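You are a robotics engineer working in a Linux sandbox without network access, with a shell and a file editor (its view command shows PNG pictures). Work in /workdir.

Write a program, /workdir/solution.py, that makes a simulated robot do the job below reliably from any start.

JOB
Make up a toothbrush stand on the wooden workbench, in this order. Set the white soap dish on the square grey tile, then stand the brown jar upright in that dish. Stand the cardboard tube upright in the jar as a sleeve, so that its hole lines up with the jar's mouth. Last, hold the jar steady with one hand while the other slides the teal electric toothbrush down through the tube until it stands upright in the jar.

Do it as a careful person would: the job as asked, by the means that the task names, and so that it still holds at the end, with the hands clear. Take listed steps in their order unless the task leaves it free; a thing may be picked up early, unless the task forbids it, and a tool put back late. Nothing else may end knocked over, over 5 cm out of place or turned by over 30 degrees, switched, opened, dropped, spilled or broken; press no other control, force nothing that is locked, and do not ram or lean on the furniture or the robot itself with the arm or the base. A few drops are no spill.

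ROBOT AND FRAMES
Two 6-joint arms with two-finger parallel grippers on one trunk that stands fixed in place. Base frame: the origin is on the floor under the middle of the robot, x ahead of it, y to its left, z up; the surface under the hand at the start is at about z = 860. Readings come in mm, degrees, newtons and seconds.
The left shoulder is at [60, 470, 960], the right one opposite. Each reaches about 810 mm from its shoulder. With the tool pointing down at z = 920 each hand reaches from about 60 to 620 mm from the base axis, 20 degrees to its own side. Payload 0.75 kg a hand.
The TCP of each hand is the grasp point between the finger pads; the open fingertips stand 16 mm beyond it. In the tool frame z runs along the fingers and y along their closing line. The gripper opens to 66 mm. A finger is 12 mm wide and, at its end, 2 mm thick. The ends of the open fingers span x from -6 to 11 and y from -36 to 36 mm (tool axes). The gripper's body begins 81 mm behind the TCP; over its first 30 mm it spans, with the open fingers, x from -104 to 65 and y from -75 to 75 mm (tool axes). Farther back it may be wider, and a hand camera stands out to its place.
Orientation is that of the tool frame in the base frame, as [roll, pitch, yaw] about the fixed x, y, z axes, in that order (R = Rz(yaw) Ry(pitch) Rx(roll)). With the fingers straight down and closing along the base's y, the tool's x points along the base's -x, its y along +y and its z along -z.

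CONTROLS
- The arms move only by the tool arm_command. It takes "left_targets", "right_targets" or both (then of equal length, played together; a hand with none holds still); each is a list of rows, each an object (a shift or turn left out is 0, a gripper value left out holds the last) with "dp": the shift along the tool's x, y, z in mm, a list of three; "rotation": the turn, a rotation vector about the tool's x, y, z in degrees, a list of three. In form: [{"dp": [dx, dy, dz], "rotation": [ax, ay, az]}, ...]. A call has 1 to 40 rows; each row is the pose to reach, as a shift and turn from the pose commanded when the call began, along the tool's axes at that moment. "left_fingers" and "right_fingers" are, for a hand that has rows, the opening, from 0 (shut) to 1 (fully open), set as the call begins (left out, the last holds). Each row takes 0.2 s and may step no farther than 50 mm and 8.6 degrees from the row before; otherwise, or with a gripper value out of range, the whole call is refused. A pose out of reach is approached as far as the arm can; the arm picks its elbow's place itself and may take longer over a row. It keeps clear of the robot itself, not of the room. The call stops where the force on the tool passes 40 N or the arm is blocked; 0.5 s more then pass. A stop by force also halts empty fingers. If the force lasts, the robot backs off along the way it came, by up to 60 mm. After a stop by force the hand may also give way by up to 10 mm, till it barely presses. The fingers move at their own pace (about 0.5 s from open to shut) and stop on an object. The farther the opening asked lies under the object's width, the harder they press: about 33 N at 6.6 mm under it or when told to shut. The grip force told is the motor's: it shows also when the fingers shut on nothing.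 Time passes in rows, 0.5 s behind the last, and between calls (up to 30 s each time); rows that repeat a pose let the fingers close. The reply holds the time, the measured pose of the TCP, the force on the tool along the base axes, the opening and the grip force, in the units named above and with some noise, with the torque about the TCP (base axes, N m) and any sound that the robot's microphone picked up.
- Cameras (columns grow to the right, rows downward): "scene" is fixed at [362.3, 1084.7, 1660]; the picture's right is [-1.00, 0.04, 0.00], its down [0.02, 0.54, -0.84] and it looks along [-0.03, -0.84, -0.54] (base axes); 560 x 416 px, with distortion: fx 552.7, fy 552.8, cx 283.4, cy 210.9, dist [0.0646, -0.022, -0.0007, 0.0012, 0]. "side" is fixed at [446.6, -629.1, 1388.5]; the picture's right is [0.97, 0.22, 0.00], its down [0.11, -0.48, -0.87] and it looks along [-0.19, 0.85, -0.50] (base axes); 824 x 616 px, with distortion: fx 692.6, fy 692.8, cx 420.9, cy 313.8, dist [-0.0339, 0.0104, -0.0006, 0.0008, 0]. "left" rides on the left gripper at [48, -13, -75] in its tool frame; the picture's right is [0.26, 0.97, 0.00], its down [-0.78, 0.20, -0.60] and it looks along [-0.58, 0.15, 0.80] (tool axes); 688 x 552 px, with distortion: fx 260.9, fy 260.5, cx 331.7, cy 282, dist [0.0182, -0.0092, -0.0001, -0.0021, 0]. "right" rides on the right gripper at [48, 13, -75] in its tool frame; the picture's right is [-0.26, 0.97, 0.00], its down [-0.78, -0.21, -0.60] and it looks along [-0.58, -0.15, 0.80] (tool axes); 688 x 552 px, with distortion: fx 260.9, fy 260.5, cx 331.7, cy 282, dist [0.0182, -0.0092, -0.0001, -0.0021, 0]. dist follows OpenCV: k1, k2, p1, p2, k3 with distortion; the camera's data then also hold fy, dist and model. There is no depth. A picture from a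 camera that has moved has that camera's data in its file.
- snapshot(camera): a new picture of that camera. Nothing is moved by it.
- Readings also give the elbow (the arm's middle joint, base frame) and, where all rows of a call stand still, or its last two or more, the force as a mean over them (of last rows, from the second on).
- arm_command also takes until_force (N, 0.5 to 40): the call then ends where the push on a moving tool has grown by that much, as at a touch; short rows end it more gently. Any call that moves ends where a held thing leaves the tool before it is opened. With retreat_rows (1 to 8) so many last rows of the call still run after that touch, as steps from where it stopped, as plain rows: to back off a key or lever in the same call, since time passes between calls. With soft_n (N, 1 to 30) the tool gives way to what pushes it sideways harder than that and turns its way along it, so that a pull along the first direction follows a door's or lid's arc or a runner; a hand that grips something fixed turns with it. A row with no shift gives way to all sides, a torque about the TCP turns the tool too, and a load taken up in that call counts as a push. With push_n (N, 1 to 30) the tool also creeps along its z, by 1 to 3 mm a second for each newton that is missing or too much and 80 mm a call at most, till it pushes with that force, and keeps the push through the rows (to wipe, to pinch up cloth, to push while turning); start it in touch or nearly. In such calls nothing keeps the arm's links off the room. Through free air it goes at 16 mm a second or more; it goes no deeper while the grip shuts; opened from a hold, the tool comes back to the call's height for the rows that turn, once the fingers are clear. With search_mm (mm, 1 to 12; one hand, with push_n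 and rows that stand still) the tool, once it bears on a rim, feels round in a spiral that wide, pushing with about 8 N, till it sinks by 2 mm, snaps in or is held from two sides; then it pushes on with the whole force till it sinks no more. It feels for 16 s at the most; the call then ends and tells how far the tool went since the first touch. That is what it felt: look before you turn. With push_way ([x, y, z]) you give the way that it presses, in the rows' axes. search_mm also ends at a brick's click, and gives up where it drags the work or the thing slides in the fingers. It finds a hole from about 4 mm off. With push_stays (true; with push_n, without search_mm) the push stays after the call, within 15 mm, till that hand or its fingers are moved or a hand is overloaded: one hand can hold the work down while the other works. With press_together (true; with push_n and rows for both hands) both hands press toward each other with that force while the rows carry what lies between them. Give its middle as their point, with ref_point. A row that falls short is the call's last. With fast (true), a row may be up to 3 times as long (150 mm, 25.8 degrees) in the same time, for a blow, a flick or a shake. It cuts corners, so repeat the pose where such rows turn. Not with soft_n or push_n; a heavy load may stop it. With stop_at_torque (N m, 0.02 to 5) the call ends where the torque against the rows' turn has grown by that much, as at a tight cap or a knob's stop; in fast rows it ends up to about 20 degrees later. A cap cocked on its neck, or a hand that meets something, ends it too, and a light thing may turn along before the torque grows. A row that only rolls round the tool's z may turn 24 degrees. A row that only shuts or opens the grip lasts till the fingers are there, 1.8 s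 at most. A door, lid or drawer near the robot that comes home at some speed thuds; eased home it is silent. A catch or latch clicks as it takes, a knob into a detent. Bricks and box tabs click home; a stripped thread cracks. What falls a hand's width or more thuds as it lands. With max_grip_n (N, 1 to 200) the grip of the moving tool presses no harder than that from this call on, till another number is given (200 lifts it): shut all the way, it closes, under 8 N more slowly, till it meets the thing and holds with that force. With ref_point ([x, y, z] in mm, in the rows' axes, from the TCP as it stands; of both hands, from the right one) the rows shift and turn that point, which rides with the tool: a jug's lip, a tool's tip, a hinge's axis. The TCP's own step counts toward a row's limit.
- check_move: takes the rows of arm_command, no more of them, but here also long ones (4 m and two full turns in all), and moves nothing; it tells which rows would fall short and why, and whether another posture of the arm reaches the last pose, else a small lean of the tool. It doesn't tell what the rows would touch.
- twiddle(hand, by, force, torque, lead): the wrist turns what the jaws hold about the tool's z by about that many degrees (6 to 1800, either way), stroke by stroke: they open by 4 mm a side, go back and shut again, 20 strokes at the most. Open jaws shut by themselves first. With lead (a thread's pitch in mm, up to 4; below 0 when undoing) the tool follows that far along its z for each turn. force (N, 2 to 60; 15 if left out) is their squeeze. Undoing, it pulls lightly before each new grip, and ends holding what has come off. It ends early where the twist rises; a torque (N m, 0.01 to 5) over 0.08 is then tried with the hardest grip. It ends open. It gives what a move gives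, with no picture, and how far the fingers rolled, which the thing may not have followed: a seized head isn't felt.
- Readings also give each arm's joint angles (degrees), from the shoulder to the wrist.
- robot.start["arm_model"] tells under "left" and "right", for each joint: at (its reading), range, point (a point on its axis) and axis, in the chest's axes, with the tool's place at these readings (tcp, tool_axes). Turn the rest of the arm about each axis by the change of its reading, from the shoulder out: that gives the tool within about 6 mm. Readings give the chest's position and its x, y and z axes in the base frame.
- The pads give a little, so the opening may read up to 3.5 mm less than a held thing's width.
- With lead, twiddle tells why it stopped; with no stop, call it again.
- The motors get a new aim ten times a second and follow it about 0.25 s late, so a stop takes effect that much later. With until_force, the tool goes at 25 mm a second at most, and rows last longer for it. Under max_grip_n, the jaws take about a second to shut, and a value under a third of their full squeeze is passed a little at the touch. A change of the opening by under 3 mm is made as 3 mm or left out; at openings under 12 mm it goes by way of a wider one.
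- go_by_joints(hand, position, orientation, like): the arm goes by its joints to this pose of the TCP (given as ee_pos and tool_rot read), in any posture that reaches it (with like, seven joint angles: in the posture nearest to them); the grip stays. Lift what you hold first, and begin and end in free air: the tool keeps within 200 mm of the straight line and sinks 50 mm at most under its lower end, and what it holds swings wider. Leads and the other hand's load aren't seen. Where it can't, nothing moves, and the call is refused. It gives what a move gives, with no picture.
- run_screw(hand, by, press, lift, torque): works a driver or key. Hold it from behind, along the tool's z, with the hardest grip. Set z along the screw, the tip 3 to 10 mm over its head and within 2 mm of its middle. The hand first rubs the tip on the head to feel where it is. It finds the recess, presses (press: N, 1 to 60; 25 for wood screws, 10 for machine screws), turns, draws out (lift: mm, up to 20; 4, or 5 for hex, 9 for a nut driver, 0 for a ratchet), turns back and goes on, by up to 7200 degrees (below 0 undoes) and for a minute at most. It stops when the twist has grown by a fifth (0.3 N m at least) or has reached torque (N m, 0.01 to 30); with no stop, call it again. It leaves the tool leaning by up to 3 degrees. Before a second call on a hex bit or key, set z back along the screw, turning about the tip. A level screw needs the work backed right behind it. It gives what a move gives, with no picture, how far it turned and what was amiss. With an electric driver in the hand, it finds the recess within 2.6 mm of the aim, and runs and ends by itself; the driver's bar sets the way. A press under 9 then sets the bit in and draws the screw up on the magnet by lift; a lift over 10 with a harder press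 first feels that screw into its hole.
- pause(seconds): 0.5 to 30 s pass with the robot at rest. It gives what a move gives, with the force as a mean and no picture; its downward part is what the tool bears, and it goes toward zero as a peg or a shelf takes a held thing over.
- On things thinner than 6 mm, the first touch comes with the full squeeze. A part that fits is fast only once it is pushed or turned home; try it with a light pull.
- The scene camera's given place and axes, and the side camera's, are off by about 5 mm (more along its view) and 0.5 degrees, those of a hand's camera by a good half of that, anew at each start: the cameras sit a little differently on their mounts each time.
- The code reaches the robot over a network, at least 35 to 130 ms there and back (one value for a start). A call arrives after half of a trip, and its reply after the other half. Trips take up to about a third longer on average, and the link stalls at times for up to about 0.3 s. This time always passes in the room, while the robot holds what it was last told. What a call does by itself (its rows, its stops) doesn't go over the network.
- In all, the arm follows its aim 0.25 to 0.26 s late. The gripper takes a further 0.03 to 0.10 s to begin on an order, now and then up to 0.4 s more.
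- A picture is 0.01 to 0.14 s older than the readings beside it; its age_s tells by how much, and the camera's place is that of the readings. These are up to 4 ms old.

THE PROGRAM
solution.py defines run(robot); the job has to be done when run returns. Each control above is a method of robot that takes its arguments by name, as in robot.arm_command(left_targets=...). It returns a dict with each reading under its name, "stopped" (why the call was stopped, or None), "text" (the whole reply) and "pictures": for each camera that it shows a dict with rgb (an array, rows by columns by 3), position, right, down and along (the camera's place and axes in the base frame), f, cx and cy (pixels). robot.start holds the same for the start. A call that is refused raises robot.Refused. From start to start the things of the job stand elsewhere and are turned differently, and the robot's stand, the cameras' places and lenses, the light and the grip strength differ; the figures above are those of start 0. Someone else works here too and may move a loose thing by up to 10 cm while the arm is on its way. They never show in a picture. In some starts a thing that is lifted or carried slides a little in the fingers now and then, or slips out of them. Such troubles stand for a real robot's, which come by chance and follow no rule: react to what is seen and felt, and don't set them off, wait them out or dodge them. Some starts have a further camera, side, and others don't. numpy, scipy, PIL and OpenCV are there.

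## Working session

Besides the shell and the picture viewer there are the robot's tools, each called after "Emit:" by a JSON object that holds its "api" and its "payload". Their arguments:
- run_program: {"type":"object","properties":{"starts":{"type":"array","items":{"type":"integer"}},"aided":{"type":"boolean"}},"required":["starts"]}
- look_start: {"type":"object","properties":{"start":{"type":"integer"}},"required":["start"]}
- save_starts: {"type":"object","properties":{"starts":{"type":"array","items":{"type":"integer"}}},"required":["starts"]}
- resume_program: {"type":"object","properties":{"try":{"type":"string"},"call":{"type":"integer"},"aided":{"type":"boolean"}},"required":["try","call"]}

Start 0 reads:
clock: 0.0
left_ee_pos: [322.4, 266.5, 1121.3]
left_tool_rot: [179.6, -0.6, 180.0]
left_contact_force: [0.7, 0.3, 0.1]
left_moment: [0.03, 0.02, -0.03]
left_gripper_width: 66.0
left_gripper_force: 0.1
left_joint angles: [37.8, -3.7, 0.0, 82.6, 0.1, 101.9, 37.7]
left_elbow: [92.1, 445.0, 1263.0]
right_ee_pos: [287.3, -41.2, 1118.9]
right_tool_rot: [-179.3, -0.3, 180.0]
right_contact_force: [-2.8, -6.1, -4.2]
right_moment: [0.32, -0.16, 0.0]
right_gripper_width: 66.0
right_gripper_force: 0.1
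right_joint angles: [62.1, 40.7, 0.0, 14.8, 0.0, 125.3, 62.0]
right_elbow: [173.1, -257.2, 1149.1]
chest position: [0.2, 0.1, 960.0]
chest axes: [[1.0, 0.0, 0.0], [0.0, 1.0, 0.0], [0.0, 0.0, 1.0]]
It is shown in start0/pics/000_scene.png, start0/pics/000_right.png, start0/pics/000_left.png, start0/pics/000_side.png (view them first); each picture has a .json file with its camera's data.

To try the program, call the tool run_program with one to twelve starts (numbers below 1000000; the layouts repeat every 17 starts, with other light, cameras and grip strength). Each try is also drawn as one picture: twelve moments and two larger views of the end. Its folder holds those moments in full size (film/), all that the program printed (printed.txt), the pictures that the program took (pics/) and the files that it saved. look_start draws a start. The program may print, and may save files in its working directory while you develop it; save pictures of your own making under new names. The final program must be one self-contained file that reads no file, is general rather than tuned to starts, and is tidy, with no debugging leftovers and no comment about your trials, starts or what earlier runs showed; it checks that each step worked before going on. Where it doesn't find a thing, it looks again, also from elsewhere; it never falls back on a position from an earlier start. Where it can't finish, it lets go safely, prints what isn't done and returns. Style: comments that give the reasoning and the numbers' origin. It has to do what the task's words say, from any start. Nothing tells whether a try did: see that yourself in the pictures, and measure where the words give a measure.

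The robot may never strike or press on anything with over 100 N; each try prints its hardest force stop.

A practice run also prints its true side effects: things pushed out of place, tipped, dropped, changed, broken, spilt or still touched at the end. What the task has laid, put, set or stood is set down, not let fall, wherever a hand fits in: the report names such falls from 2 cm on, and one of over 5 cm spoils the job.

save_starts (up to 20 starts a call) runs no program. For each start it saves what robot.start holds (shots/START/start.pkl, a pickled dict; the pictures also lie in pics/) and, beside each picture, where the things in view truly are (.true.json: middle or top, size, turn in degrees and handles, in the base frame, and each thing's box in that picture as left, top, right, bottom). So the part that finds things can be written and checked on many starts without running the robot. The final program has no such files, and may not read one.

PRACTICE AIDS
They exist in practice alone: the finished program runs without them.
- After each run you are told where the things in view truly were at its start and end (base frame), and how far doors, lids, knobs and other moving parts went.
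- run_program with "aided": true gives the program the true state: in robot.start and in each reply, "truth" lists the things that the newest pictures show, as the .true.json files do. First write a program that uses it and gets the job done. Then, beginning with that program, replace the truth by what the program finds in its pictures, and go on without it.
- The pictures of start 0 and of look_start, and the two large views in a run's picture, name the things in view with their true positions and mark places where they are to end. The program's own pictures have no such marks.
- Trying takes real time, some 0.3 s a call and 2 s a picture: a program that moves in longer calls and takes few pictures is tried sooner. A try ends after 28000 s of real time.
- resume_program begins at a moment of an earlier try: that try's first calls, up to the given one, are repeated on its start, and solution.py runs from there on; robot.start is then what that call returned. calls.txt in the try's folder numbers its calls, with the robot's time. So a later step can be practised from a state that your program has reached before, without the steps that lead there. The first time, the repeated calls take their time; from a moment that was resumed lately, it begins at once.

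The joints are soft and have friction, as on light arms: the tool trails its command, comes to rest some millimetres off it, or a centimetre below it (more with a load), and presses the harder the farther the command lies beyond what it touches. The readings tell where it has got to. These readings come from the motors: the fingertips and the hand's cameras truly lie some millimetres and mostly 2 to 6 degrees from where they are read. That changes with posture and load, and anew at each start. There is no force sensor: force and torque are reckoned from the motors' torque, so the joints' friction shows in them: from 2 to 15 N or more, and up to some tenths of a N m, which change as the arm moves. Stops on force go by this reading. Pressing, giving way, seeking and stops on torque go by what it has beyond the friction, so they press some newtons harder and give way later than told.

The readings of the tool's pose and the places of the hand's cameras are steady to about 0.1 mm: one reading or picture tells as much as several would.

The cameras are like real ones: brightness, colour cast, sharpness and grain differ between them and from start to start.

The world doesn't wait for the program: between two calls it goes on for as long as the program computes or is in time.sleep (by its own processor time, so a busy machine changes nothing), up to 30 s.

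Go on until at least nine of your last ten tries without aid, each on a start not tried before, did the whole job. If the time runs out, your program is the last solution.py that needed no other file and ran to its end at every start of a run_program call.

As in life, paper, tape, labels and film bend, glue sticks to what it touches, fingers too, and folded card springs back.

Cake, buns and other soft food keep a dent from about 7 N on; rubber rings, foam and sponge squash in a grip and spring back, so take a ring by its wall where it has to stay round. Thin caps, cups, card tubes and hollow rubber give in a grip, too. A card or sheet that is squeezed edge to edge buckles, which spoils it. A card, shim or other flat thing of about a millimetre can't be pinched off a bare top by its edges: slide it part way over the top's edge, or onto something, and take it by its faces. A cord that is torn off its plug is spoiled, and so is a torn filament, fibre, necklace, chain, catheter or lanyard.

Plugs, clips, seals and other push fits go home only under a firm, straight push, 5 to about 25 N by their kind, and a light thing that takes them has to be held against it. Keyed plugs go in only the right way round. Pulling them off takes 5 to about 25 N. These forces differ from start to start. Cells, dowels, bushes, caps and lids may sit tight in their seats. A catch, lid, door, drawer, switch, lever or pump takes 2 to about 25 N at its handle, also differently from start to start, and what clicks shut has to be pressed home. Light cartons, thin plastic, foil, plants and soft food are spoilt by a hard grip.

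```bash
cd /workdir; ls -laR . | head -50; cat start0/pics/*.json; python3 -V; nproc; free -g
```

```text
.:
total 16
drwxr-xr-x  4 agent agent 4096 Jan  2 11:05 .
drwxr-xr-x 22 root  root  4096 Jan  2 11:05 ..
drwxr-xr-x  2 agent agent 4096 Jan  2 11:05 pics
drwxr-xr-x  3 agent agent 4096 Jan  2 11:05 start0

./pics:
total 8
drwxr-xr-x 2 agent agent 4096 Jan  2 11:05 .
drwxr-xr-x 4 agent agent 4096 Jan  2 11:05 ..

./start0:
total 12
drwxr-xr-x 3 agent agent 4096 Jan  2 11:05 .
drwxr-xr-x 4 agent agent 4096 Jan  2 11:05 ..
drwxr-xr-x 2 agent agent 4096 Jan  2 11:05 pics

./start0/pics:
total 1964
drwxr-xr-x 2 agent agent   4096 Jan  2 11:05 .
drwxr-xr-x 3 agent agent   4096 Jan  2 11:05 ..
-rw-r--r-- 1 agent agent    274 Jan  1  1970 000_left.json
-rw-r--r-- 1 agent agent 463570 Jan  1  1970 000_left.png
-rw-r--r-- 1 agent agent    275 Jan  1  1970 000_right.json
-rw-r--r-- 1 agent agent 462349 Jan  1  1970 000_right.png
-rw-r--r-- 1 agent agent    270 Jan  1  1970 000_scene.json
-rw-r--r-- 1 agent agent 373640 Jan  1  1970 000_scene.png
-rw-r--r-- 1 agent agent    275 Jan  1  1970 000_side.json
-rw-r--r-- 1 agent agent 678378 Jan  1  1970 000_side.png
{"position": [275.2, 252.9, 1196.6], "right": [-0.2546, 0.967, 0.0094], "down": [0.7818, 0.2002, 0.5905], "along": [0.5691, 0.1577, -0.807], "f": 260.9, "cx": 331.7, "cy": 282.0, "fy": 260.5, "dist": [0.0182, -0.0092, -0.0001, -0.0021, 0], "model": "radial", "age_s": 0.036}{"position": [239.0, -26.8, 1193.8], "right": [0.256, 0.9666, -0.0126], "down": [0.779, -0.1985, 0.5947], "along": [0.5724, -0.162, -0.8038], "f": 260.9, "cx": 331.7, "cy": 282.0, "fy": 260.5, "dist": [0.0182, -0.0092, -0.0001, -0.0021, 0], "model": "radial", "age_s": 0.018}{"position": [362.3, 1084.7, 1660.0], "right": [-0.9993, 0.0369, 0.0], "down":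 [0.02, 0.5413, -0.8406], "along": [-0.031, -0.84, -0.5416], "f": 552.7, "cx": 283.4, "cy": 210.9, "fy": 552.8, "dist": [0.0646, -0.022, -0.0007, 0.0012, 0], "model": "radial", "age_s": 0.074}{"position": [446.6, -629.1, 1388.5], "right": [0.9745, 0.2245, 0.0], "down": [0.1114, -0.4834, -0.8683], "along": [-0.1949, 0.8461, -0.4961], "f": 692.6, "cx": 420.9, "cy": 313.8, "fy": 692.8, "dist": [-0.0339, 0.0104, -0.0006, 0.0008, 0], "model": "radial", "age_s": 0.073}Python 3.13.15
2
               total        used        free      shared  buff/cache   available
Mem:               3           0           3           0           0           3
Swap:              0           0           0
```

View /workdir/start0/pics/000_scene.png

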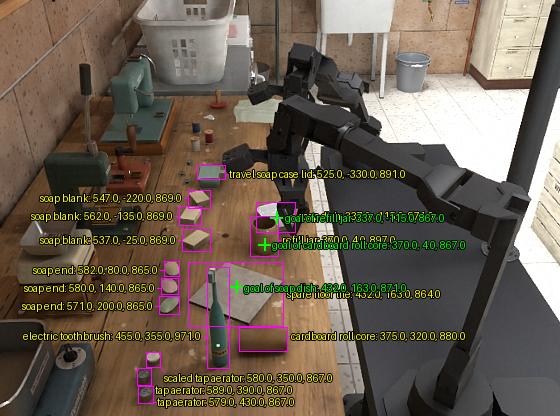

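View /workdir/start0/pics/000_right.png

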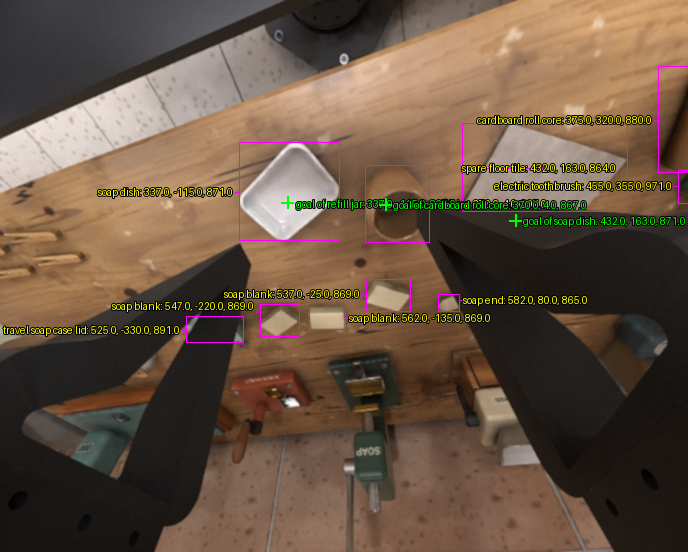

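View /workdir/start0/pics/000_left.png

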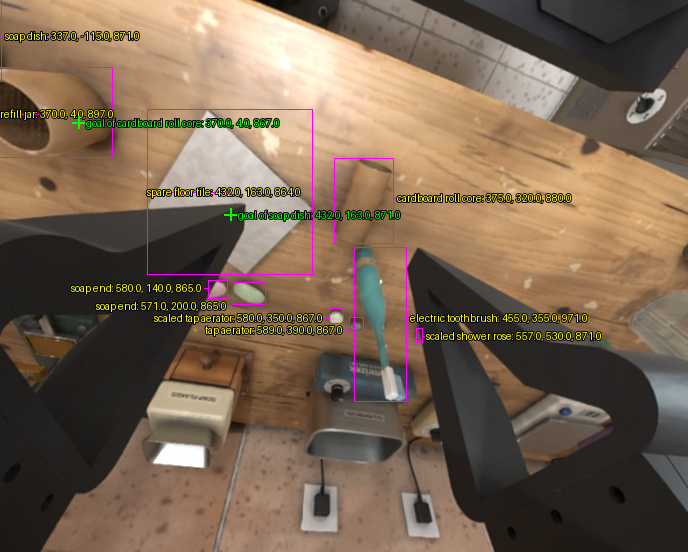

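View /workdir/start0/pics/000_side.png

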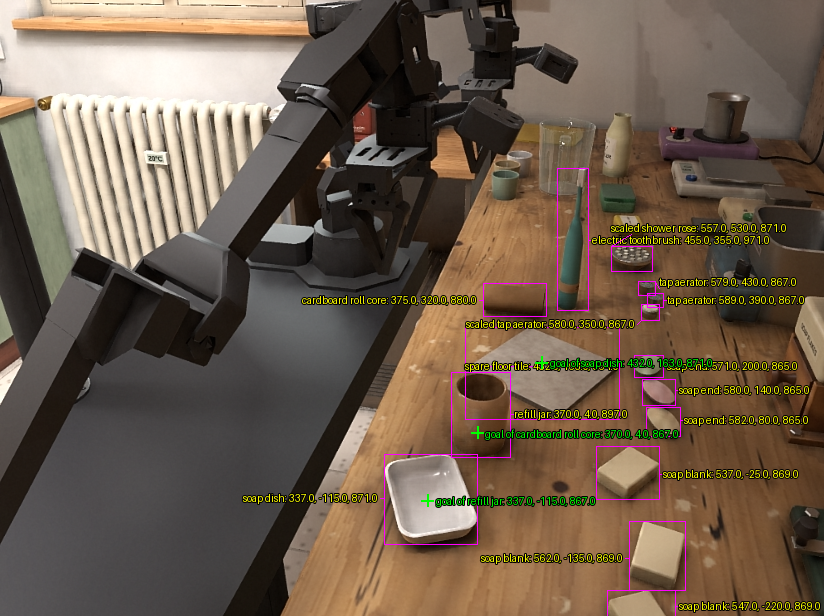

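Emit:
{"api": "save_starts", "payload": {"starts": [0,1,2,3,4,5,6,7,8,9,10,11,12,13,14,15,16]}}

```text
shots/0: start.pkl, pics/000_scene.true.json, pics/000_right.true.json, pics/000_left.true.json, pics/000_side.true.json
shots/1: start.pkl, pics/000_scene.true.json, pics/000_right.true.json, pics/000_left.true.json, pics/000_side.true.json
shots/2: start.pkl, pics/000_scene.true.json, pics/000_right.true.json, pics/000_left.true.json, pics/000_side.true.json
shots/3: start.pkl, pics/000_scene.true.json, pics/000_right.true.json, pics/000_left.true.json, pics/000_side.true.json
shots/4: start.pkl, pics/000_scene.true.json, pics/000_right.true.json, pics/000_left.true.json, pics/000_side.true.json
shots/5: start.pkl, pics/000_scene.true.json, pics/000_right.true.json, pics/000_left.true.json, pics/000_side.true.json
shots/6: start.pkl, pics/000_scene.true.json, pics/000_right.true.json, pics/000_left.true.json, pics/000_side.true.json
shots/7: start.pkl, pics/000_scene.true.json, pics/000_right.true.json, pics/000_left.true.json, pics/000_side.true.json
shots/8: start.pkl, pics/000_scene.true.json, pics/000_right.true.json, pics/000_left.true.json, pics/000_side.true.json
shots/9: start.pkl, pics/000_scene.true.json, pics/000_right.true.json, pics/000_left.true.json, pics/000_side.true.json
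shots/10: start.pkl, pics/000_scene.true.json, pics/000_right.true.json, pics/000_left.true.json, pics/000_side.true.json
shots/11: start.pkl, pics/000_scene.true.json, pics/000_right.true.json, pics/000_left.true.json, pics/000_side.true.json
shots/12: start.pkl, pics/000_scene.true.json, pics/000_right.true.json, pics/000_left.true.json, pics/000_side.true.json
shots/13: start.pkl, pics/000_scene.true.json, pics/000_right.true.json, pics/000_left.true.json, pics/000_side.true.json
shots/14: start.pkl, pics/000_scene.true.json, pics/000_right.true.json, pics/000_left.true.json, pics/000_side.true.json
shots/15: start.pkl, pics/000_scene.true.json, pics/000_right.true.json, pics/000_left.true.json, pics/000_side.true.json
shots/16: start.pkl, pics/000_scene.true.json, pics/000_right.true.json, pics/000_left.true.json, pics/000_side.true.json
```

```bash
cd /workdir; ls shots/0 shots/0/pics; cat shots/0/pics/000_scene.true.json; echo; python3 -c "
import pickle
s=pickle.load(open('shots/0/start.pkl','rb'))
for k,v in s.items():
    if k=='pictures':
        for c,p in v.items(): print(c,{a:(b if a!='rgb' else b.shape) for a,b in p.items()})
    else: print(k,':',v)
"; pip list 2>/dev/null
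```

```text
shots/0:
pics
start.pkl

shots/0/pics:
000_left.json
000_left.png
000_left.true.json
000_right.json
000_right.png
000_right.true.json
000_scene.json
000_scene.png
000_scene.true.json
000_side.json
000_side.png
000_side.true.json
{"time_s": 0.0, "things": [{"name": "soap dish", "centre": [337.0, -115.0, 871.0], "size": [110.0, 78.0, 22.0], "yaw": 115.0, "tilt": 0, "foot_top_z": [860.0, 882.0], "box": [256, 202, 295, 232]}, {"name": "spare floor tile", "centre": [432.0, 163.0, 864.0], "size": [148.0, 148.0, 8.0], "yaw": 61.0, "tilt": 0, "foot_top_z": [860.0, 868.0], "box": [188, 262, 283, 326]}, {"name": "refill jar", "centre": [370.0, 4.0, 897.0], "size": [66.0, 63.0, 75.0], "yaw": 7.0, "tilt": 0, "foot_top_z": [860.0, 935.0], "box": [250, 216, 278, 256]}, {"name": "cardboard roll core", "centre": [375.0, 320.0, 880.0], "size": [42.0, 42.0, 90.0], "yaw": 90.0, "tilt": 90, "foot_top_z": [855.0, 906.0], "box": [239, 327, 287, 351]}, {"name": "electric toothbrush", "centre": [455.0, 355.0, 971.0], "size": [30.0, 29.0, 222.0], "yaw": 161.0, "tilt": 0, "foot_top_z": [860.0, 1082.0], "box": [207, 267, 229, 368]}, {"name": "soap blank", "centre": [537.0, -25.0, 869.0], "size": [60.0, 40.0, 18.0], "yaw": -126.0, "tilt": 0, "foot_top_z": [860.0, 878.0], "box": [182, 229, 210, 251]}, {"name": "soap end", "centre": [571.0, 200.0, 865.0], "size": [52.0, 31.0, 11.0], "yaw": -114.0, "tilt": 0, "foot_top_z": [860.0, 871.0], "box": [159, 296, 179, 314]}, {"name": "scaled tap aerator", "centre": [580.0, 350.0, 867.0], "size": [24.0, 24.0, 14.0], "yaw": -90.0, "tilt": 0, "foot_top_z": [860.0, 874.0], "box": [146, 352, 160, 367]}, {"name": "soap blank", "centre": [562.0, -135.0, 869.0], "size": [60.0, 40.0, 18.0], "yaw": -103.0, "tilt": 0, "foot_top_z": [860.0, 878.0], "box": [179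, 206, 201, 225]}, {"name": "soap end", "centre": [580.0, 140.0, 865.0], "size": [52.0, 31.0, 11.0], "yaw": -64.0, "tilt": 0, "foot_top_z": [860.0, 871.0], "box": [161, 278, 178, 294]}, {"name": "tap aerator", "centre": [589.0, 390.0, 867.0], "size": [24.0, 24.0, 14.0], "yaw": -90.0, "tilt": 0, "foot_top_z": [860.0, 874.0], "box": [137, 368, 151, 385]}, {"name": "tap aerator", "centre": [579.0, 430.0, 867.0], "size": [24.0, 24.0, 14.0], "yaw": -90.0, "tilt": 0, "foot_top_z": [860.0, 874.0], "box": [138, 386, 153, 403]}, {"name": "soap blank", "centre": [547.0, -220.0, 869.0], "size": [60.0, 40.0, 18.0], "yaw": -62.0, "tilt": 0, "foot_top_z": [860.0, 878.0], "box": [188, 190, 210, 208]}, {"name": "soap end", "centre": [582.0, 80.0, 865.0], "size": [52.0, 31.0, 11.0], "yaw": -69.0, "tilt": 0, "foot_top_z": [860.0, 871.0], "box": [164, 261, 179, 276]}, {"name": "scaled shower rose", "centre": [557.0, 530.0, 871.0], "size": [70.0, 67.0, 23.0], "yaw": -90.0, "tilt": 0, "foot_top_z": [860.0, 883.0]}, {"name": "travel soap case lid", "centre": [525.0, -330.0, 891.0], "handles": [[485.0, -330.0, 891.0]], "moves": "turns", "axis": [0.0, 1.0, 0.0], "pivot": [556.0, -330.0, 888.0], "now": -0.0, "shut_open": [0.0, 100.0], "box": [197, 165, 225, 179]}]}
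stopped : None
text : clock: 0.0
left_ee_pos: [322.4, 266.5, 1121.3]
left_tool_rot: [179.6, -0.6, 180.0]
left_contact_force: [0.7, 0.3, 0.1]
left_moment: [0.03, 0.02, -0.03]
left_gripper_width: 66.0
left_gripper_force: 0.1
left_joint angles: [37.8, -3.7, 0.0, 82.6, 0.1, 101.9, 37.7]
left_elbow: [92.1, 445.0, 1263.0]
right_ee_pos: [287.3, -41.2, 1118.9]
right_tool_rot: [-179.3, -0.3, 180.0]
right_contact_force: [-2.8, -6.1, -4.2]
right_moment: [0.32, -0.16, 0.0]
right_gripper_width: 66.0
right_gripper_force: 0.1
right_joint angles: [62.1, 40.7, 0.0, 14.8, 0.0, 125.3, 62.0]
right_elbow: [173.1, -257.2, 1149.1]
chest position: [0.2, 0.1, 960.0]
chest axes: [[1.0, 0.0, 0.0], [0.0, 1.0, 0.0], [0.0, 0.0, 1.0]]
clock : 0.0
left_ee_pos : [322.4, 266.5, 1121.3]
left_tool_rot : [179.6, -0.6, 180.0]
left_contact_force : [0.7, 0.3, 0.1]
left_moment : [0.03, 0.02, -0.03]
left_gripper_width : 66.0
left_gripper_force : 0.1
left_joint angles : [37.8, -3.7, 0.0, 82.6, 0.1, 101.9, 37.7]
left_elbow : [92.1, 445.0, 1263.0]
right_ee_pos : [287.3, -41.2, 1118.9]
right_tool_rot : [-179.3, -0.3, 180.0]
right_contact_force : [-2.8, -6.1, -4.2]
right_moment : [0.32, -0.16, 0.0]
right_gripper_width : 66.0
right_gripper_force : 0.1
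right_joint angles : [62.1, 40.7, 0.0, 14.8, 0.0, 125.3, 62.0]
right_elbow : [173.1, -257.2, 1149.1]
chest position : [0.2, 0.1, 960.0]
chest axes : [[1.0, 0.0, 0.0], [0.0, 1.0, 0.0], [0.0, 0.0, 1.0]]
scene {'position': array([ 362.3, 1084.7, 1660. ]), 'right': array([-0.9993,  0.0369,  0.    ]), 'down': array([ 0.02  ,  0.5413, -0.8406]), 'along': array([-0.031 , -0.84  , -0.5416]), 'f': 552.7, 'cx': 283.4, 'cy': 210.9, 'fy': 552.8, 'dist': array([ 0.0646, -0.022 , -0.0007,  0.0012,  0.    ]), 'model': 'radial', 'age_s': 0.074, 'rgb': (416, 560, 3)}
right {'position': array([ 239. ,  -26.8, 1193.8]), 'right': array([ 0.256 ,  0.9666, -0.0126]), 'down': array([ 0.779 , -0.1985,  0.5947]), 'along': array([ 0.5724, -0.162 , -0.8038]), 'f': 260.9, 'cx': 331.7, 'cy': 282.0, 'fy': 260.5, 'dist': array([ 0.0182, -0.0092, -0.0001, -0.0021,  0.    ]), 'model': 'radial', 'age_s': 0.018, 'rgb': (552, 688, 3)}
left {'position': array([ 275.2,  252.9, 1196.6]), 'right': array([-0.2546,  0.967 ,  0.0094]), 'down': array([0.7818, 0.2002, 0.5905]), 'along': array([ 0.5691,  0.1577, -0.807 ]), 'f': 260.9, 'cx': 331.7, 'cy': 282.0, 'fy': 260.5, 'dist': array([ 0.0182, -0.0092, -0.0001, -0.0021,  0.    ]), 'model': 'radial', 'age_s': 0.036, 'rgb': (552, 688, 3)}
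side {'position': array([ 446.6, -629.1, 1388.5]), 'right': array([0.9745, 0.2245, 0.    ]), 'down': array([ 0.1114, -0.4834, -0.8683]), 'along': array([-0.1949,  0.8461, -0.4961]), 'f': 692.6, 'cx': 420.9, 'cy': 313.8, 'fy': 692.8, 'dist': array([-0.0339,  0.0104, -0.0006,  0.0008,  0.    ]), 'model': 'radial', 'age_s': 0.073, 'rgb': (616, 824, 3)}
arm_model : {'left': {'at': [37.75, -3.67, 0.0, 82.55, 0.06, 101.86, 37.67], 'range': [[-175.0, 175.0], [-104.0, 70.0], [0.0, 0.0], [2.0, 178.0], [-175.0, 175.0], [-105.0, 126.0], [-175.0, 175.0]], 'point': [[60.0, 470.0, -48.1], [60.0, 470.0, 0.0], [60.0, 470.0, 0.0], [91.8, 445.4, 303.2], [247.0, 325.2, 341.8], [324.5, 265.1, 361.1], [323.4, 265.9, 256.3]], 'axis': [[0.0, 0.0, -1.0], [0.6123, 0.7907, 0.0], [0.0, 0.0, 0.0], [0.6123, 0.7907, 0.0], [-0.7758, 0.6008, -0.1929], [0.6124, 0.7905, -0.0011], [0.0109, -0.0071, 0.9999]], 'slides': [False, False, False, False, False, False, False], 'tcp': [322.4, 266.6, 161.3], 'tool_axes': [[-0.9999, 0.0008, 0.0101], [0.0009, 1.0, 0.0071], [-0.0101, 0.0071, -0.9999]]}, 'right': {'at': [62.05, 40.68, 0.0, 14.84, 0.03, 125.25, 62.0], 'range': [[-175.0, 175.0], [-104.0, 70.0], [0.0, 0.0], [2.0, 178.0], [-175.0, 175.0], [-105.0, 126.0], [-175.0, 175.0]], 'point': [[60.0, -470.0, -48.1], [60.0, -470.0, 0.0], [60.0, -470.0, 0.0], [172.8, -257.4, 188.7], [250.1, -111.7, 301.9], [288.7, -38.9, 358.6], [288.0, -40.1, 253.8]], 'axis': [[0.0, 0.0, 1.0], [-0.8834, 0.4686, 0.0], [0.0, 0.0, 0.0], [-0.8834, 0.4686, 0.0], [0.3863, 0.7282, 0.5662], [-0.8835, 0.4684, 0.0005], [-0.0067, -0.0116, -0.9999]], 'slides': [False, False, False, False, False, False, False], 'tcp': [287.4, -41.2, 158.8], 'tool_axes': [[-1.0, -0.0004, 0.0059], [-0.0005, 0.9999, -0.0116], [-0.0059, -0.0116, -0.9999]]}}
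```

```bash
cd /workdir; cat > lay.py <<'E'
import json,glob,pickle,sys
names=['soap dish','spare floor tile','refill jar','cardboard roll core','electric toothbrush']
for s in range(17):
    T={}
    for f in glob.glob(f'shots/{s}/pics/*.true.json'):
        for t in json.load(open(f))['things']:
            T.setdefault((t['name'],tuple(t['centre'])),t)
    st=pickle.load(open(f'shots/{s}/start.pkl','rb'))
    print('start',s,list(st['pictures']),st['left_ee_pos'],st['right_ee_pos'],st['chest position'], st['pictures']['scene']['position'], st['pictures']['side']['position'] if 'side' in st['pictures'] else None)
    for n in names:
        for k,t in T.items():
            if k[0]==n: print('   ',n,t['centre'],t['size'],t['yaw'],t['tilt'],t['foot_top_z'])
    print('    others:',[(k[0],k[1][:2]) for k in T if k[0] not in names])
E
python3 lay.py; python3 -c "
import numpy,scipy,cv2,PIL;print(numpy.__version__,scipy.__version__,cv2.__version__,PIL.__version__)
import importlib
for m in ['matplotlib','torch','sklearn','skimage','numba','mujoco']:
    try: importlib.import_module(m); print(m,'ok')
    except Exception as e: print(m,'no')
"; which gcc cc
```

```text
start 0 ['scene', 'right', 'left', 'side'] [322.4, 266.5, 1121.3] [287.3, -41.2, 1118.9] [0.2, 0.1, 960.0] [ 362.3 1084.7 1660. ] [ 446.6 -629.1 1388.5]
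    soap dish [337.0, -115.0, 871.0] [110.0, 78.0, 22.0] 115.0 0 [860.0, 882.0]
    spare floor tile [432.0, 163.0, 864.0] [148.0, 148.0, 8.0] 61.0 0 [860.0, 868.0]
    refill jar [370.0, 4.0, 897.0] [66.0, 63.0, 75.0] 7.0 0 [860.0, 935.0]
    cardboard roll core [375.0, 320.0, 880.0] [42.0, 42.0, 90.0] 90.0 90 [855.0, 906.0]
    electric toothbrush [455.0, 355.0, 971.0] [30.0, 29.0, 222.0] 161.0 0 [860.0, 1082.0]
    others: [('soap blank', (537.0, -25.0)), ('soap end', (571.0, 200.0)), ('scaled tap aerator', (580.0, 350.0)), ('soap blank', (562.0, -135.0)), ('soap end', (580.0, 140.0)), ('tap aerator', (589.0, 390.0)), ('tap aerator', (579.0, 430.0)), ('soap blank', (547.0, -220.0)), ('soap end', (582.0, 80.0)), ('scaled shower rose', (557.0, 530.0)), ('travel soap case lid', (525.0, -330.0))]
start 1 ['scene', 'right', 'left', 'side'] [277.5, 85.4, 1120.0] [264.4, -119.2, 1120.7] [-0.0, -0.1, 960.1] [ 609.  -347.9 1679.7] [  239.8 -1020.1  1483.4]
    soap dish [295.0, -144.0, 871.0] [110.0, 78.0, 22.0] 93.0 0 [860.0, 882.0]
    spare floor tile [359.0, 98.0, 864.0] [148.0, 148.0, 8.0] 112.0 0 [860.0, 868.0]
    refill jar [438.0, -160.0, 897.0] [66.0, 63.0, 75.0] 115.0 0 [860.0, 935.0]
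    cardboard roll core [375.0, 270.0, 880.0] [42.0, 42.0, 90.0] 90.0 90 [855.0, 906.0]
    electric toothbrush [463.0, 334.0, 971.0] [30.0, 29.0, 222.0] -165.0 0 [860.0, 1082.0]
    others: [('soap blank', (537.0, -75.0)), ('soap end', (571.0, 150.0)), ('soap end', (580.0, 90.0)), ('soap blank', (562.0, -185.0)), ('soap end', (582.0, 30.0)), ('soap blank', (547.0, -270.0)), ('travel soap case lid', (525.0, -380.0)), ('scaled tap aerator', (580.0, 300.0)), ('travel soap case', (527.0, -380.0))]
start 2 ['scene', 'right', 'left', 'side'] [294.1, 197.7, 1121.4] [299.8, -469.8, 1157.6] [0.0, 0.0, 959.9] [ 663.3  745.1 1522.4] [ 652.3 -818.8 1404.1]
    soap dish [270.0, -57.0, 871.0] [110.0, 78.0, 22.0] 98.0 0 [860.0, 882.0]
    spare floor tile [301.0, 162.0, 864.0] [148.0, 148.0, 8.0] 180.0 0 [860.0, 868.0]
    refill jar [434.0, -23.0, 897.0] [66.0, 63.0, 75.0] -70.0 0 [860.0, 935.0]
    cardboard roll core [375.0, 320.0, 880.0] [42.0, 42.0, 90.0] 90.0 90 [855.0, 906.0]
    electric toothbrush [497.0, 443.0, 971.0] [30.0, 29.0, 222.0] -75.0 0 [860.0, 1082.0]
    others: [('jaw of peg one', (294.0, -485.0)), ('spring clothes peg', (301.0, -491.0)), ('jaw of peg four', (334.0, -486.0)), ('spring clothes peg', (341.0, -491.0)), ('jaw of peg two', (294.0, -586.0)), ('spring clothes peg', (301.0, -591.0)), ('jaw of peg five', (334.0, -586.0)), ('spring clothes peg', (341.0, -591.0)), ('spring clothes peg', (301.0, -691.0)), ('jaw of peg three', (293.0, -686.0)), ('jaw of peg six', (333.0, -687.0))]
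start 3 ['scene', 'right', 'left', 'side'] [267.1, 114.3, 1121.5] [278.8, -81.0, 1120.0] [0.1, 0.0, 960.0] [ 667.2 -371.4 1535.4] [ 563.4  714.4 1342.7]
    soap dish [320.0, -92.0, 871.0] [110.0, 78.0, 22.0] -88.0 0 [860.0, 882.0]
    spare floor tile [316.0, 115.0, 864.0] [148.0, 148.0, 8.0] -61.0 0 [860.0, 868.0]
    refill jar [434.0, -81.0, 897.0] [66.0, 63.0, 75.0] 151.0 0 [860.0, 935.0]
    cardboard roll core [375.0, 270.0, 880.0] [42.0, 42.0, 90.0] 90.0 90 [855.0, 906.0]
    electric toothbrush [486.0, 255.0, 971.0] [30.0, 29.0, 222.0] -114.0 0 [860.0, 1082.0]
    others: [('soap blank', (537.0, -75.0)), ('soap blank', (562.0, -185.0)), ('soap end', (571.0, 150.0)), ('soap end', (580.0, 90.0)), ('soap end', (582.0, 30.0)), ('soap blank', (547.0, -270.0)), ('scaled tap aerator', (580.0, 300.0)), ('travel soap case lid', (525.0, -380.0))]
start 4 ['scene', 'right', 'left', 'side'] [308.9, 174.1, 1121.4] [278.3, -82.0, 1119.4] [-0.0, -0.0, 960.2] [ 637.6  560.5 1564.8] [ 729.1 -558.4 1271.4]
    soap dish [299.0, -56.0, 871.0] [110.0, 78.0, 22.0] -173.0 0 [860.0, 882.0]
    spare floor tile [355.0, 124.0, 864.0] [148.0, 148.0, 8.0] -3.0 0 [860.0, 868.0]
    refill jar [446.0, -140.0, 897.0] [66.0, 63.0, 75.0] -156.0 0 [860.0, 935.0]
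    cardboard roll core [375.0, 270.0, 880.0] [42.0, 42.0, 90.0] 90.0 90 [855.0, 906.0]
    electric toothbrush [489.0, 283.0, 971.0] [30.0, 29.0, 222.0] -36.0 0 [860.0, 1082.0]
    others: [('soap blank', (537.0, -75.0)), ('soap end', (571.0, 150.0)), ('soap end', (580.0, 90.0)), ('scaled tap aerator', (580.0, 300.0)), ('soap blank', (562.0, -185.0)), ('soap end', (582.0, 30.0)), ('tap aerator', (589.0, 340.0)), ('soap blank', (547.0, -270.0)), ('tap aerator', (579.0, 380.0))]
start 5 ['scene', 'right', 'left', 'side'] [309.5, 173.4, 1121.3] [269.1, -109.6, 1121.3] [-0.0, 0.0, 960.2] [ 409.4 -388.3 1661.3] [-340.5  483.2 1257. ]
    soap dish [303.0, -107.0, 871.0] [110.0, 78.0, 22.0] -33.0 0 [860.0, 882.0]
    spare floor tile [402.0, 142.0, 864.0] [148.0, 148.0, 8.0] 169.0 0 [860.0, 868.0]
    refill jar [443.0, -53.0, 897.0] [66.0, 63.0, 75.0] 17.0 0 [860.0, 935.0]
    cardboard roll core [375.0, 270.0, 880.0] [42.0, 42.0, 90.0] 90.0 90 [855.0, 906.0]
    electric toothbrush [470.0, 290.0, 971.0] [30.0, 29.0, 222.0] -40.0 0 [860.0, 1082.0]
    others: [('soap end', (571.0, 150.0)), ('soap blank', (537.0, -75.0)), ('soap end', (580.0, 90.0)), ('scaled tap aerator', (580.0, 300.0)), ('soap blank', (562.0, -185.0)), ('soap end', (582.0, 30.0)), ('soap blank', (547.0, -270.0)), ('tap aerator', (589.0, 340.0)), ('tap aerator', (579.0, 380.0)), ('travel soap case lid', (525.0, -380.0)), ('buttons drawer', (478.0, 145.0))]
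start 6 ['scene', 'right', 'left', 'side'] [309.2, 173.1, 1120.8] [283.1, -64.4, 1120.5] [0.0, -0.1, 959.9] [ 372.2  732.2 1612.2] [ 666.5 -583.5 1329.6]
    soap dish [423.0, -30.0, 871.0] [110.0, 78.0, 22.0] 180.0 0 [860.0, 882.0]
    spare floor tile [402.0, 173.0, 864.0] [148.0, 148.0, 8.0] 88.0 0 [860.0, 868.0]
    refill jar [458.0, -147.0, 897.0] [66.0, 63.0, 75.0] 65.0 0 [860.0, 935.0]
    cardboard roll core [375.0, 320.0, 880.0] [42.0, 42.0, 90.0] 90.0 90 [855.0, 906.0]
    electric toothbrush [394.0, 415.0, 971.0] [30.0, 29.0, 222.0] -46.0 0 [860.0, 1082.0]
    others: [('soap blank', (537.0, -25.0)), ('soap end', (571.0, 200.0)), ('soap end', (580.0, 140.0)), ('soap blank', (562.0, -135.0)), ('soap end', (582.0, 80.0)), ('soap blank', (547.0, -220.0)), ('scaled tap aerator', (580.0, 350.0)), ('travel soap case lid', (526.0, -330.0)), ('tap aerator', (589.0, 390.0)), ('travel soap case', (527.0, -330.0))]
start 7 ['scene', 'right', 'left', 'side'] [268.3, 110.8, 1120.6] [261.8, -125.3, 1120.7] [-0.1, 0.1, 959.9] [ 641.2 -548.6 1560.6] [  232.5 -1113.1  1269. ]
    soap dish [435.0, -214.0, 871.0] [110.0, 78.0, 22.0] 178.0 0 [860.0, 882.0]
    spare floor tile [420.0, 42.0, 864.0] [148.0, 148.0, 8.0] -136.0 0 [860.0, 868.0]
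    refill jar [389.0, -119.0, 897.0] [66.0, 63.0, 75.0] -87.0 0 [860.0, 935.0]
    cardboard roll core [375.0, 220.0, 880.0] [42.0, 42.0, 90.0] 90.0 90 [855.0, 906.0]
    electric toothbrush [494.0, 346.0, 971.0] [30.0, 29.0, 222.0] 69.0 0 [860.0, 1082.0]
    others: [('soap blank', (537.0, -125.0)), ('soap end', (571.0, 100.0)), ('soap blank', (562.0, -235.0)), ('soap end', (580.0, 40.0)), ('soap blank', (547.0, -320.0)), ('soap end', (582.0, -20.0)), ('scaled tap aerator', (580.0, 250.0)), ('tap aerator', (589.0, 290.0))]
start 8 ['scene', 'right', 'left', 'side'] [313.0, 167.4, 1121.4] [281.8, -67.9, 1120.1] [0.0, 0.1, 960.1] [ 787.4  591.3 1516.3] [ 316.8 -648.  1267.4]
    soap dish [352.0, -106.0, 871.0] [110.0, 78.0, 22.0] 94.0 0 [860.0, 882.0]
    spare floor tile [417.0, 111.0, 864.0] [148.0, 148.0, 8.0] -99.0 0 [860.0, 868.0]
    refill jar [451.0, -32.0, 897.0] [66.0, 63.0, 75.0] 167.0 0 [860.0, 935.0]
    cardboard roll core [375.0, 270.0, 880.0] [42.0, 42.0, 90.0] 90.0 90 [855.0, 906.0]
    electric toothbrush [442.0, 411.0, 971.0] [30.0, 29.0, 222.0] -176.0 0 [860.0, 1082.0]
    others: [('soap blank', (537.0, -75.0)), ('soap end', (571.0, 150.0)), ('soap end', (580.0, 90.0)), ('soap blank', (562.0, -185.0)), ('scaled tap aerator', (580.0, 300.0)), ('soap end', (582.0, 30.0)), ('tap aerator', (589.0, 340.0)), ('soap blank', (547.0, -270.0)), ('tap aerator', (579.0, 380.0))]
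start 9 ['scene', 'right', 'left', 'side'] [274.0, 96.6, 1120.3] [265.4, -116.2, 1119.7] [0.1, -0.1, 960.1] [ 752.   313.1 1654.1] [ 607.9 -978.5 1478.6]
    soap dish [344.0, -160.0, 871.0] [110.0, 78.0, 22.0] 78.0 0 [860.0, 882.0]
    spare floor tile [316.0, 109.0, 864.0] [148.0, 148.0, 8.0] 50.0 0 [860.0, 868.0]
    refill jar [482.0, -159.0, 897.0] [66.0, 63.0, 75.0] 91.0 0 [860.0, 935.0]
    cardboard roll core [375.0, 270.0, 880.0] [42.0, 42.0, 90.0] 90.0 90 [855.0, 906.0]
    electric toothbrush [452.0, 288.0, 971.0] [30.0, 29.0, 222.0] 106.0 0 [860.0, 1082.0]
    others: [('soap blank', (537.0, -75.0)), ('soap end', (571.0, 150.0)), ('soap end', (580.0, 90.0)), ('soap blank', (562.0, -185.0)), ('soap end', (582.0, 30.0)), ('soap blank', (547.0, -270.0)), ('travel soap case lid', (525.0, -380.0)), ('scaled tap aerator', (580.0, 300.0))]
start 10 ['scene', 'right', 'left', 'side'] [271.6, 104.3, 1120.6] [265.1, -118.4, 1121.7] [0.1, -0.1, 960.2] [ 702.6 -386.6 1644.8] [  77.3 -723.7 1293.4]
    soap dish [326.0, -220.0, 871.0] [110.0, 78.0, 22.0] 153.0 0 [860.0, 882.0]
    spare floor tile [436.0, 53.0, 864.0] [148.0, 148.0, 8.0] -83.0 0 [860.0, 868.0]
    refill jar [351.0, -92.0, 897.0] [66.0, 63.0, 75.0] 156.0 0 [860.0, 935.0]
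    cardboard roll core [375.0, 220.0, 880.0] [42.0, 42.0, 90.0] 90.0 90 [855.0, 906.0]
    electric toothbrush [392.0, 339.0, 971.0] [30.0, 29.0, 222.0] -90.0 0 [860.0, 1082.0]
    others: [('soap blank', (537.0, -125.0)), ('soap end', (571.0, 100.0)), ('soap end', (580.0, 40.0)), ('soap blank', (562.0, -235.0)), ('soap end', (582.0, -20.0)), ('scaled tap aerator', (580.0, 250.0)), ('soap blank', (547.0, -320.0))]
start 11 ['scene', 'right', 'left', 'side'] [305.0, 181.8, 1122.1] [281.9, -69.1, 1119.6] [0.1, -0.0, 959.9] [ 532.9  693.1 1532.2] [ 734.1 -594.9 1195.1]
    soap dish [413.0, -25.0, 871.0] [110.0, 78.0, 22.0] 105.0 0 [860.0, 882.0]
    spare floor tile [421.0, 150.0, 864.0] [148.0, 148.0, 8.0] 88.0 0 [860.0, 868.0]
    refill jar [443.0, -159.0, 897.0] [66.0, 63.0, 75.0] -47.0 0 [860.0, 935.0]
    cardboard roll core [375.0, 270.0, 880.0] [42.0, 42.0, 90.0] 90.0 90 [855.0, 906.0]
    electric toothbrush [490.0, 348.0, 971.0] [30.0, 29.0, 222.0] -17.0 0 [860.0, 1082.0]
    others: [('soap blank', (537.0, -75.0)), ('soap end', (571.0, 150.0)), ('soap end', (580.0, 90.0)), ('soap blank', (562.0, -185.0)), ('scaled tap aerator', (580.0, 300.0)), ('soap end', (582.0, 30.0)), ('soap blank', (547.0, -270.0)), ('tap aerator', (589.0, 340.0)), ('tap aerator', (579.0, 380.0))]
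start 12 ['scene', 'right', 'left', 'side'] [281.9, 71.7, 1119.9] [306.7, -178.3, 1151.3] [0.1, 0.2, 960.0] [ 429.7  909.7 1903.5] [ 704.9 -646.  1394. ]
    soap dish [357.0, -177.0, 871.0] [110.0, 78.0, 22.0] -22.0 0 [860.0, 882.0]
    spare floor tile [486.0, 56.0, 864.0] [148.0, 148.0, 8.0] 81.0 0 [860.0, 868.0]
    refill jar [499.0, -230.0, 897.0] [66.0, 63.0, 75.0] -38.0 0 [860.0, 935.0]
    cardboard roll core [425.0, 220.0, 880.0] [42.0, 42.0, 90.0] 90.0 90 [855.0, 906.0]
    electric toothbrush [466.0, 359.0, 971.0] [30.0, 29.0, 222.0] 108.0 0 [860.0, 1082.0]
    others: [('soap blank', (587.0, -125.0)), ('soap end', (621.0, 100.0)), ('soap blank', (612.0, -235.0)), ('soap end', (630.0, 40.0)), ('soap blank', (597.0, -320.0)), ('soap end', (632.0, -20.0))]
start 13 ['scene', 'right', 'left', 'side'] [266.3, 117.1, 1121.4] [265.3, -117.8, 1120.2] [0.0, 0.1, 959.9] [ 706.6 -284.7 1609.4] [  511.5 -1007.2  1381.9]
    soap dish [292.0, -163.0, 871.0] [110.0, 78.0, 22.0] 93.0 0 [860.0, 882.0]
    spare floor tile [383.0, 27.0, 864.0] [148.0, 148.0, 8.0] -48.0 0 [860.0, 868.0]
    refill jar [440.0, -126.0, 897.0] [66.0, 63.0, 75.0] 89.0 0 [860.0, 935.0]
    cardboard roll core [375.0, 170.0, 880.0] [42.0, 42.0, 90.0] 90.0 90 [855.0, 906.0]
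    electric toothbrush [399.0, 288.0, 971.0] [30.0, 29.0, 222.0] -7.0 0 [860.0, 1082.0]
    others: [('soap blank', (537.0, -175.0)), ('soap end', (571.0, 50.0)), ('soap end', (582.0, -70.0)), ('scaled tap aerator', (580.0, 200.0)), ('soap end', (580.0, -10.0)), ('soap blank', (562.0, -285.0)), ('tap aerator', (589.0, 240.0)), ('tap aerator', (579.0, 280.0)), ('soap blank', (547.0, -370.0))]
start 14 ['scene', 'right', 'left', 'side'] [280.9, 74.6, 1119.4] [314.8, -163.0, 1120.5] [0.1, -0.0, 960.0] [ 574.1 -618.1 1562.4] [ 732.2  675.2 1351.2]
    soap dish [372.0, -252.0, 871.0] [110.0, 78.0, 22.0] -49.0 0 [860.0, 882.0]
    spare floor tile [418.0, 79.0, 864.0] [148.0, 148.0, 8.0] -121.0 0 [860.0, 868.0]
    refill jar [450.0, -87.0, 897.0] [66.0, 63.0, 75.0] -88.0 0 [860.0, 935.0]
    cardboard roll core [375.0, 220.0, 880.0] [42.0, 42.0, 90.0] 90.0 90 [855.0, 906.0]
    electric toothbrush [382.0, 311.0, 971.0] [30.0, 29.0, 222.0] -107.0 0 [860.0, 1082.0]
    others: [('soap blank', (537.0, -125.0)), ('soap blank', (562.0, -235.0)), ('soap blank', (547.0, -320.0)), ('soap end', (571.0, 100.0)), ('soap end', (580.0, 40.0)), ('soap end', (582.0, -20.0)), ('travel soap case lid', (525.0, -430.0)), ('travel soap case', (527.0, -430.0)), ('scaled tap aerator', (580.0, 250.0))]
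start 15 ['scene', 'right', 'left', 'side'] [267.7, 112.6, 1121.2] [273.7, -97.5, 1120.5] [-0.1, -0.1, 959.8] [ 765.4 -300.4 1603.6] [ 254.8 -728.7 1241.8]
    soap dish [311.0, -137.0, 871.0] [110.0, 78.0, 22.0] -36.0 0 [860.0, 882.0]
    spare floor tile [395.0, 117.0, 864.0] [148.0, 148.0, 8.0] 108.0 0 [860.0, 868.0]
    refill jar [436.0, -171.0, 897.0] [66.0, 63.0, 75.0] -158.0 0 [860.0, 935.0]
    cardboard roll core [375.0, 270.0, 880.0] [42.0, 42.0, 90.0] 90.0 90 [855.0, 906.0]
    electric toothbrush [373.0, 328.0, 971.0] [30.0, 29.0, 222.0] 64.0 0 [860.0, 1082.0]
    others: [('soap blank', (537.0, -75.0)), ('soap blank', (562.0, -185.0)), ('soap end', (571.0, 150.0)), ('soap end', (580.0, 90.0)), ('soap blank', (547.0, -270.0)), ('soap end', (582.0, 30.0)), ('travel soap case lid', (526.0, -380.0)), ('scaled tap aerator', (580.0, 300.0))]
start 16 ['scene', 'right', 'left', 'side'] [260.8, 127.7, 1121.2] [275.4, -92.2, 1120.4] [-0.1, 0.0, 960.0] [ 696.6 -390.4 1539.9] [ 558.1  779.8 1246.6]
    soap dish [384.0, -94.0, 871.0] [110.0, 78.0, 22.0] 8.0 0 [860.0, 882.0]
    spare floor tile [404.0, 104.0, 864.0] [148.0, 148.0, 8.0] -3.0 0 [860.0, 868.0]
    refill jar [501.0, -88.0, 897.0] [66.0, 63.0, 75.0] -97.0 0 [860.0, 935.0]
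    cardboard roll core [425.0, 270.0, 880.0] [42.0, 42.0, 90.0] 90.0 90 [855.0, 906.0]
    electric toothbrush [525.0, 149.0, 971.0] [30.0, 29.0, 222.0] -51.0 0 [860.0, 1082.0]
    others: [('soap blank', (587.0, -75.0)), ('soap blank', (612.0, -185.0)), ('soap end', (621.0, 150.0)), ('soap blank', (597.0, -270.0)), ('soap end', (630.0, 90.0))]
2.3.5 1.16.1 4.12.0 12.3.0
matplotlib no
torch no
sklearn no
skimage no
numba no
mujoco okwhich: no gcc in (/usr/local/sbin:/usr/local/bin:/usr/sbin:/usr/bin:/sbin:/bin)
which: no cc in (/usr/local/sbin:/usr/local/bin:/usr/sbin:/usr/bin:/sbin:/bin)
```

```bash
cd /workdir; cat > mont.py <<'E'
import pickle,sys,numpy as np,cv2
def mont(ims,cols,scale=1.0):
    h=max(i.shape[0] for i in ims);w=max(i.shape[1] for i in ims)
    rows=(len(ims)+cols-1)//cols
    M=np.zeros((rows*h,cols*w,3),np.uint8)
    for k,i in enumerate(ims):
        r,c=divmod(k,cols);M[r*h:r*h+i.shape[0],c*w:c*w+i.shape[1]]=i
    if scale!=1: M=cv2.resize(M,None,fx=scale,fy=scale,interpolation=cv2.INTER_AREA if scale<1 else cv2.INTER_CUBIC)
    return M
if __name__=='__main__':
    cam=sys.argv[1];ss=[int(a) for a in sys.argv[2].split(',')]
    ims=[]
    for s in ss:
        st=pickle.load(open(f'shots/{s}/start.pkl','rb'))
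        im=st['pictures'][cam]['rgb'][:,:,::-1].copy()
        cv2.putText(im,str(s),(5,25),0,0.8,(0,255,255),2)
        ims.append(im)
    cv2.imwrite('/tmp/m.png',mont(ims,int(sys.argv[3]),float(sys.argv[4])))
E
python3 mont.py scene 0,1,2,3,4,5,6,7,8 3 1.0; cp /tmp/m.png /tmp/m1.png; python3 mont.py scene 9,10,11,12,13,14,15,16 3 1.0; cp /tmp/m.png /tmp/m2.png; python3 -c "
import pickle
for s in range(17):
    st=pickle.load(open(f'shots/{s}/start.pkl','rb'))
    print(s,[(c,p['rgb'].shape[:2],p['f']) for c,p in st['pictures'].items()])
"
```

```text
0 [('scene', (416, 560), 552.7), ('right', (552, 688), 260.9), ('left', (552, 688), 260.9), ('side', (616, 824), 692.6)]
1 [('scene', (416, 560), 524.9), ('right', (552, 688), 260.9), ('left', (552, 688), 260.9), ('side', (616, 824), 805.4)]
2 [('scene', (416, 560), 408.9), ('right', (552, 688), 260.9), ('left', (552, 688), 260.9), ('side', (616, 824), 805.4)]
3 [('scene', (416, 560), 544.5), ('right', (552, 688), 260.9), ('left', (552, 688), 260.9), ('side', (616, 824), 705.8)]
4 [('scene', (416, 560), 443.3), ('right', (552, 688), 260.9), ('left', (552, 688), 260.9), ('side', (616, 824), 717.7)]
5 [('scene', (416, 560), 552.7), ('right', (552, 688), 260.9), ('left', (552, 688), 260.9), ('side', (616, 824), 769.6)]
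6 [('scene', (416, 560), 405.7), ('right', (552, 688), 260.9), ('left', (552, 688), 260.9), ('side', (616, 824), 735.3)]
7 [('scene', (416, 560), 504.3), ('right', (552, 688), 260.9), ('left', (552, 688), 260.9), ('side', (616, 824), 805.4)]
8 [('scene', (416, 560), 462.4), ('right', (552, 688), 260.9), ('left', (552, 688), 260.9), ('side', (616, 824), 679.9)]
9 [('scene', (416, 560), 457.9), ('right', (552, 688), 260.9), ('left', (552, 688), 260.9), ('side', (616, 824), 805.4)]
10 [('scene', (416, 560), 549.1), ('right', (552, 688), 260.9), ('left', (552, 688), 260.9), ('side', (616, 824), 717.6)]
11 [('scene', (416, 560), 419.1), ('right', (552, 688), 260.9), ('left', (552, 688), 260.9), ('side', (616, 824), 703.4)]
12 [('scene', (416, 560), 552.7), ('right', (552, 688), 260.9), ('left', (552, 688), 260.9), ('side', (616, 824), 784.6)]
13 [('scene', (416, 560), 552.7), ('right', (552, 688), 260.9), ('left', (552, 688), 260.9), ('side', (616, 824), 805.4)]
14 [('scene', (416, 560), 482.2), ('right', (552, 688), 260.9), ('left', (552, 688), 260.9), ('side', (616, 824), 786.6)]
15 [('scene', (416, 560), 552.7), ('right', (552, 688), 260.9), ('left', (552, 688), 260.9), ('side', (616, 824), 713.5)]
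16 [('scene', (416, 560), 552.7), ('right', (552, 688), 260.9), ('left', (552, 688), 260.9), ('side', (616, 824), 741.9)]
```

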